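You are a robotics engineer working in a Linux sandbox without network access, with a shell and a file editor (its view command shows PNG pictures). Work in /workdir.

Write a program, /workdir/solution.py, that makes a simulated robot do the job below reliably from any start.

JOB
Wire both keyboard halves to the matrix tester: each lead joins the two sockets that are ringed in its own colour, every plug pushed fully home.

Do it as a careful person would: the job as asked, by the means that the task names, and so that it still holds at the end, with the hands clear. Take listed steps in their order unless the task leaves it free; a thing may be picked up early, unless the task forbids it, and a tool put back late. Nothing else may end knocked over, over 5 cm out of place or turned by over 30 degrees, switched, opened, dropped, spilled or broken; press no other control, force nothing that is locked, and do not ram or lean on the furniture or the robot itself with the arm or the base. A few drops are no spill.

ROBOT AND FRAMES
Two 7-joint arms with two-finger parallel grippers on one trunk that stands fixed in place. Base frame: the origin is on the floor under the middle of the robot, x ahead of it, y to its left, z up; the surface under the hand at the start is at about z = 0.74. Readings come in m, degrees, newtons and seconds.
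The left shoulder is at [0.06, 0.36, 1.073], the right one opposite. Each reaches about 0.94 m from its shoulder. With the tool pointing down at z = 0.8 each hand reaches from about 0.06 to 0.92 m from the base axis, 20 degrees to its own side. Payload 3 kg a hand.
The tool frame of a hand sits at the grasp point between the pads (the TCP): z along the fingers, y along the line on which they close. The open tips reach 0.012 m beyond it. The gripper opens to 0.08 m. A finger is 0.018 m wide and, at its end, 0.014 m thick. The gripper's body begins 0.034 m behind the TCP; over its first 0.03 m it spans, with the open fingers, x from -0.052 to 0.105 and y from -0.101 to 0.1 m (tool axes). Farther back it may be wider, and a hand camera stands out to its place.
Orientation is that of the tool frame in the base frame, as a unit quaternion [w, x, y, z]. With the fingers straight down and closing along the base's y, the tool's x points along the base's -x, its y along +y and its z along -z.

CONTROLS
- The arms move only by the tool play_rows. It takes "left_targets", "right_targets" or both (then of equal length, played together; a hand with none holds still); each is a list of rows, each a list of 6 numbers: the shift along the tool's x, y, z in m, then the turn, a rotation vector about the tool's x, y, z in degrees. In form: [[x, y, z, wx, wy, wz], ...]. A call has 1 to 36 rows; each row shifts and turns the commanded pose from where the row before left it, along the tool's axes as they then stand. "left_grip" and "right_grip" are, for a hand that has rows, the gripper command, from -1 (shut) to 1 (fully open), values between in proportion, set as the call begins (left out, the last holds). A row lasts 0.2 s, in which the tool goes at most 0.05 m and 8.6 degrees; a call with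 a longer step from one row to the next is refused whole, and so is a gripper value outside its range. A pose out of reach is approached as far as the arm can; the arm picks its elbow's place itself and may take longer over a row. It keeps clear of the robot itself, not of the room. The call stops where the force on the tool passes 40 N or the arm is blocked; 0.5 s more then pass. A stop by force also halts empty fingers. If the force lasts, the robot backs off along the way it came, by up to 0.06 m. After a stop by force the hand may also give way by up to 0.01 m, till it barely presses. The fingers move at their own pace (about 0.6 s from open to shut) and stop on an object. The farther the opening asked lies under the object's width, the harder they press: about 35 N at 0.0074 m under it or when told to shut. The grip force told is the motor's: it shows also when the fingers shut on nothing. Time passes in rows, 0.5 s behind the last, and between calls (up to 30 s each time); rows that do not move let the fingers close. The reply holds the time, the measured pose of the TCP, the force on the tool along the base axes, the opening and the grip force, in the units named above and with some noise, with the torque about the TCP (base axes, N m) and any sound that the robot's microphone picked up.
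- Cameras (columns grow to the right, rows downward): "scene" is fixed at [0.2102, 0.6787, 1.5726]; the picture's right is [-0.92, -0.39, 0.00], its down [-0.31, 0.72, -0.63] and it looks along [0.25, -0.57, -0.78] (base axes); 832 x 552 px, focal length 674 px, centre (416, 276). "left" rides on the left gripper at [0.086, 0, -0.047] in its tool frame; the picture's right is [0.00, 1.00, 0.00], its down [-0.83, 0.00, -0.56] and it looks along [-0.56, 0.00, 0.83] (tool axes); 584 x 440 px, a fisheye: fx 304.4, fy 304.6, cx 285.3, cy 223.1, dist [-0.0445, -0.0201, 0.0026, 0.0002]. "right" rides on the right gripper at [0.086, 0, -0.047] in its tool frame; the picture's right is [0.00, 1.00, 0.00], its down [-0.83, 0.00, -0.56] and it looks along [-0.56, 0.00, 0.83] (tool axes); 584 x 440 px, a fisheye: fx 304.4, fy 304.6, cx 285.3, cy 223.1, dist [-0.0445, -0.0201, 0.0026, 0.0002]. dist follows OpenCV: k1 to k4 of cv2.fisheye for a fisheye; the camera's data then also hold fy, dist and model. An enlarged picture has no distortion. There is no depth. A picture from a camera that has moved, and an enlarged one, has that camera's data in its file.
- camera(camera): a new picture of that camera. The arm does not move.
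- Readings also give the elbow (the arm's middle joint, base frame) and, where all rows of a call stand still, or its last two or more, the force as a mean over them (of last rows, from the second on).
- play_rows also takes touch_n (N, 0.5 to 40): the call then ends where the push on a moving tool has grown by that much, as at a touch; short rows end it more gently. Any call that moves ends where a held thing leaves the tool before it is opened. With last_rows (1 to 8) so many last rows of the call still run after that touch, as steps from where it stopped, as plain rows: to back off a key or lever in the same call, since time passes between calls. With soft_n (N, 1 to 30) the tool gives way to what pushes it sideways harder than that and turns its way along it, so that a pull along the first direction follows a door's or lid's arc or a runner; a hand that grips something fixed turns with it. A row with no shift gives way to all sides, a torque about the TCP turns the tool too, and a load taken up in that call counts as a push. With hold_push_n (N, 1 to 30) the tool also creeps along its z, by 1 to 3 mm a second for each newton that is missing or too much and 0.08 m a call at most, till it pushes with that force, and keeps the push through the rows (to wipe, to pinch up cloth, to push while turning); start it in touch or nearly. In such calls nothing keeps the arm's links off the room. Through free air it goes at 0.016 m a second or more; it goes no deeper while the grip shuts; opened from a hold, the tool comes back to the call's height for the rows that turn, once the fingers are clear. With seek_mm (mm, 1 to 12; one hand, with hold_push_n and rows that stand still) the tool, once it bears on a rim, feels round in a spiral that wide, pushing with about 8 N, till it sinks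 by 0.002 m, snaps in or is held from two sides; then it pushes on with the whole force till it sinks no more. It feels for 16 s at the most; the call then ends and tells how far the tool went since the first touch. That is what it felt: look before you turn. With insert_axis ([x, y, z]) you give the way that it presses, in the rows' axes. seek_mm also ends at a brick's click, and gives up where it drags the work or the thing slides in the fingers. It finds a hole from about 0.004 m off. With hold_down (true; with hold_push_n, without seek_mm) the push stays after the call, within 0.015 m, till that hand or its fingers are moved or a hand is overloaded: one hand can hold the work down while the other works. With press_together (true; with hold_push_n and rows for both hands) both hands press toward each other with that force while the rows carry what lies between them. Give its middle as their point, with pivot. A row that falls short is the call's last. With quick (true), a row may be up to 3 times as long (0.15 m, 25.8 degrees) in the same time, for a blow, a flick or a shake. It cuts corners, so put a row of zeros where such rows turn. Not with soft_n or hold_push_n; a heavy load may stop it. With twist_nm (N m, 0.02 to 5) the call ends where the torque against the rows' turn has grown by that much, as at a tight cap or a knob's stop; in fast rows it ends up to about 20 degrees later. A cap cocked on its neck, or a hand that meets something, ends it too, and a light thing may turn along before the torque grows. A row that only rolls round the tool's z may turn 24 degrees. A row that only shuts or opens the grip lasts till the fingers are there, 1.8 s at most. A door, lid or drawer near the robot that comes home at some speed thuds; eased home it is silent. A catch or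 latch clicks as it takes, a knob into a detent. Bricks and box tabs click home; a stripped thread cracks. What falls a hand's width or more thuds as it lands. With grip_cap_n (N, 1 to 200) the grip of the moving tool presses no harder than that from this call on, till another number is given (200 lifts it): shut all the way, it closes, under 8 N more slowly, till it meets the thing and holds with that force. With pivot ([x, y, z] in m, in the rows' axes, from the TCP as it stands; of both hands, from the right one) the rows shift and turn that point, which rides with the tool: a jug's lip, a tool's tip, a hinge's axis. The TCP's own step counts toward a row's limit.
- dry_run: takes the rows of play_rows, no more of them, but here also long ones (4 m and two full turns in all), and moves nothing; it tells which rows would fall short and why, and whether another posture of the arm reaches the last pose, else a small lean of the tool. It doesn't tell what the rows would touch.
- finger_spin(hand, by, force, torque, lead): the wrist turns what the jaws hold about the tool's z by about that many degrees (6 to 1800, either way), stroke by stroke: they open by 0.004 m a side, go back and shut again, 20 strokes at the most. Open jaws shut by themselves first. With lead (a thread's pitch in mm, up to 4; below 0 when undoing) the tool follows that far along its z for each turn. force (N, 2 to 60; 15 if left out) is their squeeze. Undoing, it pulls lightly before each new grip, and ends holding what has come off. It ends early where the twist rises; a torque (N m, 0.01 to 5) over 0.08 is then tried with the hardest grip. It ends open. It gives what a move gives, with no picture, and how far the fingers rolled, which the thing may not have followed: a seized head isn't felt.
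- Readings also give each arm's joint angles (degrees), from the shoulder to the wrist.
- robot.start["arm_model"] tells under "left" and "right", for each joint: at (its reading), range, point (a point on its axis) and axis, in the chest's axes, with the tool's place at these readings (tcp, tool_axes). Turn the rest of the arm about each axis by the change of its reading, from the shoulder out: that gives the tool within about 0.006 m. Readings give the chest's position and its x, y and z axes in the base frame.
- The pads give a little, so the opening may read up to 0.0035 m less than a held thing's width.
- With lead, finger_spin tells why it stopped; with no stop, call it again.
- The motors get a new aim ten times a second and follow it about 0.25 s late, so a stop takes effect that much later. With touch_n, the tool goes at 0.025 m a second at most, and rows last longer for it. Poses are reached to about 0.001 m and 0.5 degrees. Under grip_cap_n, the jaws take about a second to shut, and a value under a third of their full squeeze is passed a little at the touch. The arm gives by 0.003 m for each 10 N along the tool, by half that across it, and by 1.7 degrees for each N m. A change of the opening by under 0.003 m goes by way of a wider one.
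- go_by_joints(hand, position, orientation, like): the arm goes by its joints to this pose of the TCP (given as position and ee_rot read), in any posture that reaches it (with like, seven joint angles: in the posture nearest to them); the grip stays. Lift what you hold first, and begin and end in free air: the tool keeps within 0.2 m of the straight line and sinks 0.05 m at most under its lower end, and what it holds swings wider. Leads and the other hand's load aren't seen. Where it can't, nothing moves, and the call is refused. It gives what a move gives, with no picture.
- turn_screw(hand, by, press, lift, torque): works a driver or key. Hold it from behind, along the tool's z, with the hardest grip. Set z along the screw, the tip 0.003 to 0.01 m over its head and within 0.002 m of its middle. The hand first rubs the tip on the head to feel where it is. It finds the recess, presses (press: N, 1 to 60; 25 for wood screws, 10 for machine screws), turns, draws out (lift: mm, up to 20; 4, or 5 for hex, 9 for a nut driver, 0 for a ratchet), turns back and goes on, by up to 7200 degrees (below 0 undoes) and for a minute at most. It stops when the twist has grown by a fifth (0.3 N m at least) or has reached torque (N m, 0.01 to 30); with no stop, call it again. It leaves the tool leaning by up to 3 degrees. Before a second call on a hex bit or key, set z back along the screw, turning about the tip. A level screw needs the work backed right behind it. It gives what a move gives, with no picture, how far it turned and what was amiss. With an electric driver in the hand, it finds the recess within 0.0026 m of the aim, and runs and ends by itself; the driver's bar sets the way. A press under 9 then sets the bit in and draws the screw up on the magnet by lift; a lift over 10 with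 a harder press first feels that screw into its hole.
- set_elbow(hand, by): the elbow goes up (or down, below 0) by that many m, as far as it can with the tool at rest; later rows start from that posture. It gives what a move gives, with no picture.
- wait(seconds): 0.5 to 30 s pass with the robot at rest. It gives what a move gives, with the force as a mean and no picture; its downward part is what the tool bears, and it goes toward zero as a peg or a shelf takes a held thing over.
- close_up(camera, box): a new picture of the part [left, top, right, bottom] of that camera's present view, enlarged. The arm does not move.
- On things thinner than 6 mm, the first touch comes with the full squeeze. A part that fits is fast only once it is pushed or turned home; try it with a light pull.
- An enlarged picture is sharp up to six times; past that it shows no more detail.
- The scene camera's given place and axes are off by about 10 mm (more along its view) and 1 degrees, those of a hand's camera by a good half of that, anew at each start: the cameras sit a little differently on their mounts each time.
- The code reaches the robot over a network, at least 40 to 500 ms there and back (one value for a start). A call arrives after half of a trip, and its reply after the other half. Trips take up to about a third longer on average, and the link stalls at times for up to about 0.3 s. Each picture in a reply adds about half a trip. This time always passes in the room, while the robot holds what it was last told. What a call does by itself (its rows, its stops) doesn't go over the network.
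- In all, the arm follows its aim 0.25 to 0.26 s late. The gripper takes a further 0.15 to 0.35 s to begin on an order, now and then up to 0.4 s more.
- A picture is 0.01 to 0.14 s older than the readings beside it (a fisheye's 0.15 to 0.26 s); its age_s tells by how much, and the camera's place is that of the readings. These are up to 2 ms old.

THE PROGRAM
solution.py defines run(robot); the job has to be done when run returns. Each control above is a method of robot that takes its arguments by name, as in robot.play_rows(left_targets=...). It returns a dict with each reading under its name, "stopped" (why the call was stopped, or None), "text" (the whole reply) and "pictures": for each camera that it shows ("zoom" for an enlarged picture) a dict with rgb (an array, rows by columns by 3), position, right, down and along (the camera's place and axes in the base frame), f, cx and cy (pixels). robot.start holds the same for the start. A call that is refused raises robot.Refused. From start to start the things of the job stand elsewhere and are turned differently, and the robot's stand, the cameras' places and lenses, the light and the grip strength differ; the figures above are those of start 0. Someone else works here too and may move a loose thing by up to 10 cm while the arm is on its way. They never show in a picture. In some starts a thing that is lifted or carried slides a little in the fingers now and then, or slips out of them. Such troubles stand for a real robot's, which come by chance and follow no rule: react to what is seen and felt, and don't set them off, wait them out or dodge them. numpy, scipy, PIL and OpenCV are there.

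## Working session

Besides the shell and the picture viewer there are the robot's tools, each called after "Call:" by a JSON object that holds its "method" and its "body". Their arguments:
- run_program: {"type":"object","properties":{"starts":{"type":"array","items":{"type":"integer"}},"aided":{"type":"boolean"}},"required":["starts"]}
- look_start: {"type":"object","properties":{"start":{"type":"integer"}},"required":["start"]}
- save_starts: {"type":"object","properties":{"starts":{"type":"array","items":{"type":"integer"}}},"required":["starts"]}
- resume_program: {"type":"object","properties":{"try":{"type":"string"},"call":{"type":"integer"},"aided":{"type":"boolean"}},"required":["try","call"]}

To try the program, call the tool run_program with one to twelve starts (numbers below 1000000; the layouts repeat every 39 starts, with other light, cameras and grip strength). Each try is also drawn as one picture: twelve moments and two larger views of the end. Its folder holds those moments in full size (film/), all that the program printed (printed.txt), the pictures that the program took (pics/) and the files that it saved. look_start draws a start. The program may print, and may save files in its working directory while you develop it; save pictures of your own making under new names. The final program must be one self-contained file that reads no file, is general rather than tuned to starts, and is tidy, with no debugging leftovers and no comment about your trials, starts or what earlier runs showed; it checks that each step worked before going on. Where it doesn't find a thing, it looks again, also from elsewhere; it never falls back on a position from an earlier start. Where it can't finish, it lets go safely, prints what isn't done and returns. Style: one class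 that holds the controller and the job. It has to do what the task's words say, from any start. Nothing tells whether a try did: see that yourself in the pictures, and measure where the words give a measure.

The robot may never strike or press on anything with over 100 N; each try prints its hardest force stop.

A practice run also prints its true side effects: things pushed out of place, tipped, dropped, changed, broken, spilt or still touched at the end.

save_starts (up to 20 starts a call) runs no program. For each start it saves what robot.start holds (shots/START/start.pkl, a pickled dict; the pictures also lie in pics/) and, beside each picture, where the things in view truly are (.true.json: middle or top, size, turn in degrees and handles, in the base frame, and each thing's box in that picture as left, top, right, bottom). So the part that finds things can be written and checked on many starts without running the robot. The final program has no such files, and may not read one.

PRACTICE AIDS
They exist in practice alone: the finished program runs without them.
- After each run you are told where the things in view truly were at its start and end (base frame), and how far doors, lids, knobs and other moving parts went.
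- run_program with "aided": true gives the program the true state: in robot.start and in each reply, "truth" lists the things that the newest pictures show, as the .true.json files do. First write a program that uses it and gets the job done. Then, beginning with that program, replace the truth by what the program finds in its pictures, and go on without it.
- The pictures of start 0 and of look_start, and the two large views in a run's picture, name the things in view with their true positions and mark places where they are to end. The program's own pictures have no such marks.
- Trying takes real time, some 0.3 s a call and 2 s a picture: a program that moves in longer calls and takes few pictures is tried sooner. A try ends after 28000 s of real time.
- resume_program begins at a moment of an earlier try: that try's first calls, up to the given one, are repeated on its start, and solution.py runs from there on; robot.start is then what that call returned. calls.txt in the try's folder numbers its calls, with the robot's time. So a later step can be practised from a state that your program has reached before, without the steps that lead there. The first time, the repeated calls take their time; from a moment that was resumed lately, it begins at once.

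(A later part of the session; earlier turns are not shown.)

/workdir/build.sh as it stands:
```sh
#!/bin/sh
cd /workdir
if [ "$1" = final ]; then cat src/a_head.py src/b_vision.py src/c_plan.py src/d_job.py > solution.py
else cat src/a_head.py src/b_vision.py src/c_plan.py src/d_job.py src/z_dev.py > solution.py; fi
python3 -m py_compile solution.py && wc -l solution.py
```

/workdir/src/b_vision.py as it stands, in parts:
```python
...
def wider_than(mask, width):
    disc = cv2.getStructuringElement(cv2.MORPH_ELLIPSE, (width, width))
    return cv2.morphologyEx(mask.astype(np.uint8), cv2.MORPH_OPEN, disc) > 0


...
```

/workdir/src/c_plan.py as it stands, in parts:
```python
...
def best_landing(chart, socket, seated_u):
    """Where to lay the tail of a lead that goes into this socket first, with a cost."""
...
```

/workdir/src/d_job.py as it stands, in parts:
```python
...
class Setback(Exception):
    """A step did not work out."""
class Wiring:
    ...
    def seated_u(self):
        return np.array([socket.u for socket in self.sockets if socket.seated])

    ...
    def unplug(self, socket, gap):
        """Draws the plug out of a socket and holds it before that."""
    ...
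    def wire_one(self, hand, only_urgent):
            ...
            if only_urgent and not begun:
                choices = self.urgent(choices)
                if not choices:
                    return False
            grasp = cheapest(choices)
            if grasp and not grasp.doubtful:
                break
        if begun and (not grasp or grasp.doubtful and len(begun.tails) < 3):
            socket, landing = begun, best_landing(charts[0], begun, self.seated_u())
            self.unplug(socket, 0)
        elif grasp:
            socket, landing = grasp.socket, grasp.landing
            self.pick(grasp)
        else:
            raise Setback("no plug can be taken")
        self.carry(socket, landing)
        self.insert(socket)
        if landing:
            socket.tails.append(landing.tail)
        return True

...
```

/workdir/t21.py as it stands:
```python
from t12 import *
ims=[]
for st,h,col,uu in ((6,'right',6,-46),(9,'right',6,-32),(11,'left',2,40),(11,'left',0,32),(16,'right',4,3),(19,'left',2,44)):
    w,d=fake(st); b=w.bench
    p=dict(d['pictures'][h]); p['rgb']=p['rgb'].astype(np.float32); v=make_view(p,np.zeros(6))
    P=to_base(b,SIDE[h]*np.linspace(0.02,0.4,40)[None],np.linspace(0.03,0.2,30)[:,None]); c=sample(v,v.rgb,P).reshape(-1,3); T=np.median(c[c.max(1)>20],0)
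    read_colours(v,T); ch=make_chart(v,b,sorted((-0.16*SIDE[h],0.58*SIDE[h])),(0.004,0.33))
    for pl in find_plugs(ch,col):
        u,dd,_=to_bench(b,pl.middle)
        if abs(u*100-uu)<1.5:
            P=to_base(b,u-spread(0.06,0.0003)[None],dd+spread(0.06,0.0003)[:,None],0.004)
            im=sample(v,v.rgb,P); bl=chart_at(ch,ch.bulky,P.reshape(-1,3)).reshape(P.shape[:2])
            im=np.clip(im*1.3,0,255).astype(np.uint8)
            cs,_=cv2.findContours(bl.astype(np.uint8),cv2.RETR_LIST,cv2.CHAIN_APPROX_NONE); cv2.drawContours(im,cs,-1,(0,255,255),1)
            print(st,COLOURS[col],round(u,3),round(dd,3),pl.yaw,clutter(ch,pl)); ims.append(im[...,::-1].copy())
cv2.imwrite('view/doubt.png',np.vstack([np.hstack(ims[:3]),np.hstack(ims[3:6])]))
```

```bash
cd /workdir && cat > sub.py <<'E'
def sub(path,a,b,cnt=1):
    path='/workdir/src/'+path
    s=open(path).read(); assert s.count(a)==cnt,(path,a,s.count(a)); open(path,'w').write(s.replace(a,b))
E
python3 - <<'E'
from sub import sub
sub('b_vision.py',"return cv2.morphologyEx(mask.astype(np.uint8), cv2.MORPH_OPEN, disc) > 0","return cv2.morphologyEx(mask.astype(np.uint8), cv2.MORPH_OPEN, disc, borderValue=0) > 0")
sub('d_job.py','''            socket, landing = begun, best_landing(charts[0], begun, self.seated_u())
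            self.unplug(socket, 0)
''','''            socket, landing = begun, best_landing(charts[0], begun, self.seated_u())
            if landing.cost == np.inf:
                raise Setback("there is no room to lay the lead down")
            self.unplug(socket, 0)
''')
E
python3 t21.py; ./build.sh
```

```text
6 pink -0.462 0.012 -86.0 (np.False_, np.False_)
9 pink -0.317 0.079 -91.5 (np.True_, np.False_)
11 yellow 0.395 0.076 94.5 (np.False_, np.False_)
11 red 0.315 0.081 97.5 (np.True_, np.False_)
16 blue 0.028 0.056 84.0 (np.True_, np.False_)
19 yellow 0.444 0.057 94.0 (np.False_, np.False_)
1132 solution.py
```

Call:
{"method": "run_program", "body": {"starts": [0,2,6,8,11,12,15,16], "aided": true}}

```text
start 0: the program ran to its end; ended at 726 s after 388 calls; force stops 2, the hardest at 40 N; side effects: none; picture: runs/011_start0/film.png
truly, at the start (base frame, m): red lead middle [0.518, 0.162, 0.743]; red plug middle [0.514, -0.013, 0.746], turned -2.0 degrees; red plug middle [0.523, 0.337, 0.746], turned -2.0 degrees; orange lead middle [0.41, 0.226, 0.743]; orange plug middle [0.43, 0.052, 0.746], turned 6.0 degrees; orange plug middle [0.39, 0.4, 0.746], turned 6.0 degrees; yellow lead middle [0.633, 0.187, 0.743]; yellow plug middle [0.65, 0.013, 0.746], turned 5.0 degrees; yellow plug middle [0.617, 0.361, 0.746], turned 5.0 degrees; green lead middle [0.579, 0.19, 0.743]; green plug middle [0.594, 0.016, 0.746], turned 2.0 degrees; green plug middle [0.563, 0.364, 0.746], turned 5.0 degrees; blue lead middle [0.57, -0.359, 0.743]; blue plug middle [0.606, -0.188, 0.746], turned -12.0 degrees; blue plug middle [0.533, -0.531, 0.746], turned -12.0 degrees; purple lead middle [0.421, -0.221, 0.743]
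truly, at the end (base frame, m): red lead middle [0.575, 0.161, 0.759]; red plug middle [0.662, 0.23, 0.778], turned -153.0 degrees; red plug middle [0.662, 0.08, 0.778], turned 89.0 degrees; orange lead middle [0.587, 0.153, 0.767]; orange plug middle [0.662, 0.266, 0.778], turned 171.0 degrees; orange plug middle [0.662, 0.044, 0.778], turned 47.0 degrees; yellow lead middle [0.575, 0.091, 0.758]; yellow plug middle [0.662, 0.008, 0.778], turned -91.0 degrees; yellow plug middle [0.662, 0.158, 0.778], turned -113.0 degrees; green lead middle [0.587, 0.079, 0.766]; green plug middle [0.662, 0.194, 0.778], turned 90.0 degrees; green plug middle [0.662, -0.028, 0.778], turned -127.0 degrees; blue lead middle [0.59, -0.186, 0.757]; blue plug middle [0.662, -0.072, 0.778], turned -90.0 degrees; blue plug middle [0.662, -0.294, 0.778], turned 125.0 degrees; purple lead middle [0.575, -0.179, 0.758]
All eight leads are wired.

start 2: the program ran to its end; ended at 831 s after 446 calls; force stops 2, the hardest at 40 N; side effects: none; picture: runs/011_start2/film.png
truly, at the start (base frame, m): red lead middle [0.561, 0.163, 0.743]; red plug middle [0.613, -0.004, 0.746], turned 18.0 degrees; red plug middle [0.509, 0.33, 0.746], turned 17.0 degrees; orange lead middle [0.425, 0.252, 0.743]; orange plug middle [0.436, 0.077, 0.746], turned 3.0 degrees; orange plug middle [0.414, 0.427, 0.746], turned 3.0 degrees; yellow lead middle [0.594, 0.271, 0.743]; yellow plug middle [0.551, 0.101, 0.746], turned -101.0 degrees; yellow plug middle [0.636, 0.44, 0.746], turned -14.0 degrees; green lead middle [0.447, 0.321, 0.743]; green plug middle [0.471, 0.148, 0.746], turned 8.0 degrees; green plug middle [0.423, 0.495, 0.746], turned 8.0 degrees; blue lead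 middle [0.584, -0.165, 0.743]; blue plug middle [0.533, 0.002, 0.746], turned 17.0 degrees; blue plug middle [0.635, -0.333, 0.746], turned 16.0 degrees; purple lead middle [0.458, -0.104, 0.743]
truly, at the end (base frame, m): red lead middle [0.575, 0.257, 0.759]; red plug middle [0.662, 0.33, 0.778], turned 107.0 degrees; red plug middle [0.662, 0.18, 0.778], turned 39.0 degrees; orange lead middle [0.588, 0.252, 0.765]; orange plug middle [0.662, 0.144, 0.778], turned -92.0 degrees; orange plug middle [0.662, 0.366, 0.778], turned -82.0 degrees; yellow lead middle [0.576, 0.188, 0.757]; yellow plug middle [0.662, 0.108, 0.778], turned -67.0 degrees; yellow plug middle [0.662, 0.258, 0.778], turned -90.0 degrees; green lead middle [0.588, 0.18, 0.764]; green plug middle [0.662, 0.072, 0.778], turned 97.0 degrees; green plug middle [0.662, 0.294, 0.778], turned -20.0 degrees; blue lead middle [0.591, -0.084, 0.757]; blue plug middle [0.662, 0.028, 0.778], turned -62.0 degrees; blue plug middle [0.662, -0.194, 0.778], turned -81.0 degrees; purple lead middle [0.575, -0.078, 0.758]
Setback: the fingers did not close on one plug (0.014 m)
All eight leads are wired.

start 6: the program ran to its end; ended at 802 s after 407 calls; force stops 2, the hardest at 40 N; side effects: none; picture: runs/011_start6/film.png
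truly, at the start (base frame, m): red lead middle [0.517, 0.232, 0.743]; red plug middle [0.533, 0.057, 0.746], turned 5.0 degrees; red plug middle [0.5, 0.406, 0.746], turned 5.0 degrees; orange lead middle [0.441, 0.298, 0.743]; orange plug middle [0.409, 0.126, 0.746], turned -15.0 degrees; orange plug middle [0.457, 0.472, 0.746], turned -4.0 degrees; yellow lead middle [0.611, 0.162, 0.743]; yellow plug middle [0.609, -0.013, 0.746], turned -1.0 degrees; yellow plug middle [0.614, 0.337, 0.746], turned -1.0 degrees; green lead middle [0.436, 0.116, 0.743]; green plug middle [0.381, -0.051, 0.746], turned 174.0 degrees; green plug middle [0.488, 0.283, 0.746], turned -19.0 degrees; blue lead middle [0.539, -0.148, 0.743]; blue plug middle [0.564, 0.023, 0.746], turned -4.0 degrees; blue plug middle [0.54, -0.317, 0.746], turned 15.0 degrees; purple lead middle [0.407, -0.139, 0.742]
truly, at the end (base frame, m): red lead middle [0.575, 0.21, 0.756]; red plug middle [0.661, 0.28, 0.778], turned 180.0 degrees; red plug middle [0.662, 0.13, 0.778], turned 101.0 degrees; orange lead middle [0.588, 0.204, 0.763]; orange plug middle [0.662, 0.316, 0.778], turned -50.0 degrees; orange plug middle [0.662, 0.094, 0.778], turned -26.0 degrees; yellow lead middle [0.576, 0.14, 0.758]; yellow plug middle [0.662, 0.208, 0.778], turned 88.0 degrees; yellow plug middle [0.662, 0.058, 0.778], turned 90.0 degrees; green lead middle [0.587, 0.132, 0.766]; green plug middle [0.662, 0.022, 0.778], turned 155.0 degrees; green plug middle [0.662, 0.244, 0.778], turned 13.0 degrees; blue lead middle [0.591, -0.136, 0.757]; blue plug middle [0.662, -0.244, 0.778], turned 44.0 degrees; blue plug middle [0.662, -0.022, 0.778], turned -160.0 degrees; purple lead middle [0.575, -0.128,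 0.758]
All eight leads are wired.

start 8: the program ran to its end; ended at 822 s after 426 calls; force stops 1, the hardest at 40 N; side effects: none; picture: runs/011_start8/film.png
truly, at the start (base frame, m): red lead middle [0.627, 0.154, 0.743]; red plug middle [0.615, -0.021, 0.746], turned -4.0 degrees; red plug middle [0.639, 0.328, 0.746], turned -4.0 degrees; orange lead middle [0.503, 0.198, 0.743]; orange plug middle [0.519, 0.024, 0.746], turned 3.0 degrees; orange plug middle [0.487, 0.372, 0.746], turned 5.0 degrees; yellow lead middle [0.69, 0.219, 0.743]; yellow plug middle [0.644, 0.05, 0.746], turned -16.0 degrees; yellow plug middle [0.735, 0.388, 0.746], turned -16.0 degrees; green lead middle [0.573, 0.175, 0.743]; green plug middle [0.557, 0.001, 0.746], turned -5.0 degrees; green plug middle [0.588, 0.35, 0.746], turned -5.0 degrees; blue lead middle [0.735, -0.246, 0.743]; blue plug middle [0.728, -0.071, 0.746], turned 2.0 degrees; blue plug middle [0.741, -0.421, 0.746], turned 2.0 degrees; purple lead middle [0.508, -0.246, 0.743]
truly, at the end (base frame, m): red lead middle [0.676, 0.161, 0.757]; red plug middle [0.762, 0.23, 0.778], turned 117.0 degrees; red plug middle [0.762, 0.08, 0.778], turned 90.0 degrees; orange lead middle [0.688, 0.154, 0.764]; orange plug middle [0.762, 0.266, 0.778], turned 114.0 degrees; orange plug middle [0.762, 0.044, 0.778], turned -91.0 degrees; yellow lead middle [0.676, 0.088, 0.757]; yellow plug middle [0.762, 0.158, 0.778], turned 92.0 degrees; yellow plug middle [0.762, 0.008, 0.778], turned -72.0 degrees; green lead middle [0.687, 0.08, 0.765]; green plug middle [0.762, -0.028, 0.778], turned 123.0 degrees; green plug middle [0.762, 0.194, 0.778], turned -89.0 degrees; blue lead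 middle [0.691, -0.184, 0.757]; blue plug middle [0.762, -0.072, 0.778], turned 94.0 degrees; blue plug middle [0.762, -0.294, 0.778], turned -161.0 degrees; purple lead middle [0.675, -0.177, 0.758]
Setback: the plug sits askew between the fingers
All eight leads are wired.

start 11: the program ran to its end; ended at 714 s after 367 calls; force stops 0; side effects: none; picture: runs/011_start11/film.png
truly, at the start (base frame, m): red lead middle [0.712, 0.095, 0.743]; red plug middle [0.732, -0.078, 0.746], turned 7.0 degrees; red plug middle [0.692, 0.269, 0.746], turned 5.0 degrees; orange lead middle [0.495, 0.177, 0.743]; orange plug middle [0.492, 0.002, 0.746], turned -2.0 degrees; orange plug middle [0.499, 0.352, 0.746], turned -2.0 degrees; yellow lead middle [0.728, 0.181, 0.743]; yellow plug middle [0.763, 0.011, 0.746], turned 6.0 degrees; yellow plug middle [0.696, 0.352, 0.746], turned 5.0 degrees; green lead middle [0.629, 0.148, 0.743]; green plug middle [0.61, -0.026, 0.746], turned -6.0 degrees; green plug middle [0.648, 0.322, 0.746], turned -6.0 degrees; blue lead middle [0.662, -0.348, 0.745]; blue plug middle [0.603, -0.185, 0.746], turned 23.0 degrees; blue plug middle [0.693, -0.52, 0.746], turned -173.0 degrees; purple lead middle [0.522, -0.263, 0.743]
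truly, at the end (base frame, m): red lead middle [0.676, 0.158, 0.757]; red plug middle [0.762, 0.23, 0.778], turned -121.0 degrees; red plug middle [0.762, 0.08, 0.778], turned 87.0 degrees; orange lead middle [0.687, 0.153, 0.768]; orange plug middle [0.762, 0.044, 0.778], turned -174.0 degrees; orange plug middle [0.762, 0.266, 0.778], turned -89.0 degrees; yellow lead middle [0.675, 0.09, 0.758]; yellow plug middle [0.762, 0.008, 0.778], turned -90.0 degrees; yellow plug middle [0.762, 0.158, 0.778], turned -30.0 degrees; green lead middle [0.687, 0.079, 0.766]; green plug middle [0.762, -0.028, 0.778], turned 165.0 degrees; green plug middle [0.762, 0.194, 0.778], turned -89.0 degrees; blue lead middle [0.691, -0.183, 0.758]; blue plug middle [0.762, -0.294, 0.778], turned -88.0 degrees; blue plug middle [0.762, -0.072, 0.778], turned -90.0 degrees; purple lead middle [0.675, -0.177, 0.758]
All eight leads are wired.

start 12: the program ran to its end; ended at 709 s after 363 calls; force stops 2, the hardest at 40 N; side effects: none; picture: runs/011_start12/film.png
truly, at the start (base frame, m): red lead middle [0.603, 0.187, 0.743]; red plug middle [0.597, 0.012, 0.746], turned -2.0 degrees; red plug middle [0.609, 0.361, 0.746], turned -2.0 degrees; orange lead middle [0.428, 0.251, 0.743]; orange plug middle [0.407, 0.077, 0.746], turned -11.0 degrees; orange plug middle [0.433, 0.426, 0.746], turned 1.0 degrees; yellow lead middle [0.541, 0.161, 0.743]; yellow plug middle [0.521, -0.013, 0.746], turned -7.0 degrees; yellow plug middle [0.56, 0.335, 0.746], turned -7.0 degrees; green lead middle [0.462, 0.159, 0.743]; green plug middle [0.423, -0.012, 0.746], turned -13.0 degrees; green plug middle [0.502, 0.329, 0.746], turned -13.0 degrees; blue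 lead middle [0.567, -0.374, 0.743]; blue plug middle [0.512, -0.208, 0.746], turned 18.0 degrees; blue plug middle [0.622, -0.54, 0.746], turned 18.0 degrees; purple lead middle [0.448, -0.376, 0.743]
truly, at the end (base frame, m): red lead middle [0.576, 0.16, 0.756]; red plug middle [0.662, 0.08, 0.778], turned -91.0 degrees; red plug middle [0.662, 0.23, 0.778], turned -78.0 degrees; orange lead middle [0.588, 0.154, 0.765]; orange plug middle [0.662, 0.266, 0.778], turned 102.0 degrees; orange plug middle [0.662, 0.044, 0.778], turned -51.0 degrees; yellow lead middle [0.575, 0.087, 0.759]; yellow plug middle [0.662, 0.158, 0.778], turned 93.0 degrees; yellow plug middle [0.662, 0.008, 0.778], turned 62.0 degrees; green lead middle [0.587, 0.082, 0.766]; green plug middle [0.662, -0.028, 0.778], turned 93.0 degrees; green plug middle [0.662, 0.194, 0.778], turned 106.0 degrees; blue lead middle [0.59, -0.186, 0.758]; blue plug middle [0.662, -0.072, 0.778], turned -90.0 degrees; blue plug middle [0.662, -0.294, 0.778], turned 134.0 degrees; purple lead middle [0.575, -0.178, 0.758]
All eight leads are wired.

start 15: the program ran to its end; ended at 858 s after 381 calls; force stops 2, the hardest at 40 N; side effects: none; picture: runs/011_start15/film.png
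truly, at the start (base frame, m): red lead middle [0.484, 0.174, 0.743]; red plug middle [0.477, -0.001, 0.746], turned -3.0 degrees; red plug middle [0.492, 0.349, 0.746], turned -3.0 degrees; orange lead middle [0.233, 0.172, 0.743]; orange plug middle [0.235, -0.003, 0.746], turned 0.0 degrees; orange plug middle [0.23, 0.347, 0.746], turned 0.0 degrees; yellow lead middle [0.427, 0.205, 0.743]; yellow plug middle [0.44, 0.03, 0.746], turned 4.0 degrees; yellow plug middle [0.415, 0.379, 0.746], turned 4.0 degrees; green lead middle [0.287, 0.25, 0.743]; green plug middle [0.321, 0.079, 0.746], turned 12.0 degrees; green plug middle [0.252, 0.422, 0.746], turned 11.0 degrees; blue lead middle [0.483, -0.313, 0.743]; blue plug middle [0.478, -0.138, 0.746], turned 1.0 degrees; blue plug middle [0.487, -0.488, 0.746], turned 1.0 degrees; purple lead middle [0.257, -0.267, 0.743]
truly, at the end (base frame, m): red lead middle [0.425, 0.21, 0.757]; red plug middle [0.512, 0.28, 0.778], turned 96.0 degrees; red plug middle [0.512, 0.13, 0.778], turned 90.0 degrees; orange lead middle [0.437, 0.203, 0.766]; orange plug middle [0.512, 0.316, 0.778], turned 144.0 degrees; orange plug middle [0.512, 0.094, 0.778], turned -17.0 degrees; yellow lead middle [0.425, 0.138, 0.759]; yellow plug middle [0.512, 0.058, 0.778], turned 107.0 degrees; yellow plug middle [0.512, 0.208, 0.778], turned -74.0 degrees; green lead middle [0.437, 0.133, 0.766]; green plug middle [0.512, 0.244, 0.778], turned 144.0 degrees; green plug middle [0.512, 0.022, 0.778], turned -96.0 degrees; blue lead middle [0.44, -0.137, 0.76]; blue plug middle [0.512, -0.022, 0.778], turned -90.0 degrees; blue plug middle [0.512, -0.244, 0.778], turned 102.0 degrees; purple lead middle [0.424, -0.131, 0.762]
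Setback: the fingers did not close on one plug (0.0163 m)
All eight leads are wired.

start 16: the program ran to its end; ended at 736 s after 380 calls; force stops 0; side effects: none; picture: runs/011_start16/film.png
truly, at the start (base frame, m): red lead middle [0.667, 0.053, 0.744]; red plug middle [0.732, -0.11, 0.747], turned -64.0 degrees; red plug middle [0.62, 0.22, 0.746], turned 15.0 degrees; orange lead middle [0.563, 0.144, 0.744]; orange plug middle [0.61, -0.024, 0.746], turned 14.0 degrees; orange plug middle [0.505, 0.309, 0.746], turned 16.0 degrees; yellow lead middle [0.672, 0.181, 0.743]; yellow plug middle [0.657, 0.007, 0.746], turned -92.0 degrees; yellow plug middle [0.685, 0.355, 0.746], turned -5.0 degrees; green lead middle [0.55, 0.144, 0.743]; green plug middle [0.507, -0.02, 0.746], turned -4.0 degrees; green plug middle [0.587, 0.308, 0.746], turned 1.0 degrees; blue lead middle [0.708, -0.195, 0.742]; blue plug middle [0.715, -0.02, 0.746], turned 2.0 degrees; blue plug middle [0.717, -0.369, 0.746], turned 5.0 degrees; purple lead middle [0.505, -0.322, 0.743]
truly, at the end (base frame, m): red lead middle [0.676, 0.157, 0.757]; red plug middle [0.762, 0.23, 0.778], turned 90.0 degrees; red plug middle [0.762, 0.08, 0.778], turned 88.0 degrees; orange lead middle [0.688, 0.155, 0.764]; orange plug middle [0.762, 0.266, 0.778], turned 103.0 degrees; orange plug middle [0.762, 0.044, 0.778], turned 38.0 degrees; yellow lead middle [0.675, 0.088, 0.757]; yellow plug middle [0.762, 0.158, 0.778], turned -59.0 degrees; yellow plug middle [0.762, 0.008, 0.778], turned 26.0 degrees; green lead middle [0.688, 0.078, 0.766]; green plug middle [0.762, 0.194, 0.778], turned 90.0 degrees; green plug middle [0.762, -0.028, 0.778], turned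 -83.0 degrees; blue lead middle [0.691, -0.184, 0.757]; blue plug middle [0.762, -0.072, 0.778], turned 89.0 degrees; blue plug middle [0.762, -0.294, 0.778], turned 121.0 degrees; purple lead middle [0.675, -0.176, 0.759]
All eight leads are wired.
```

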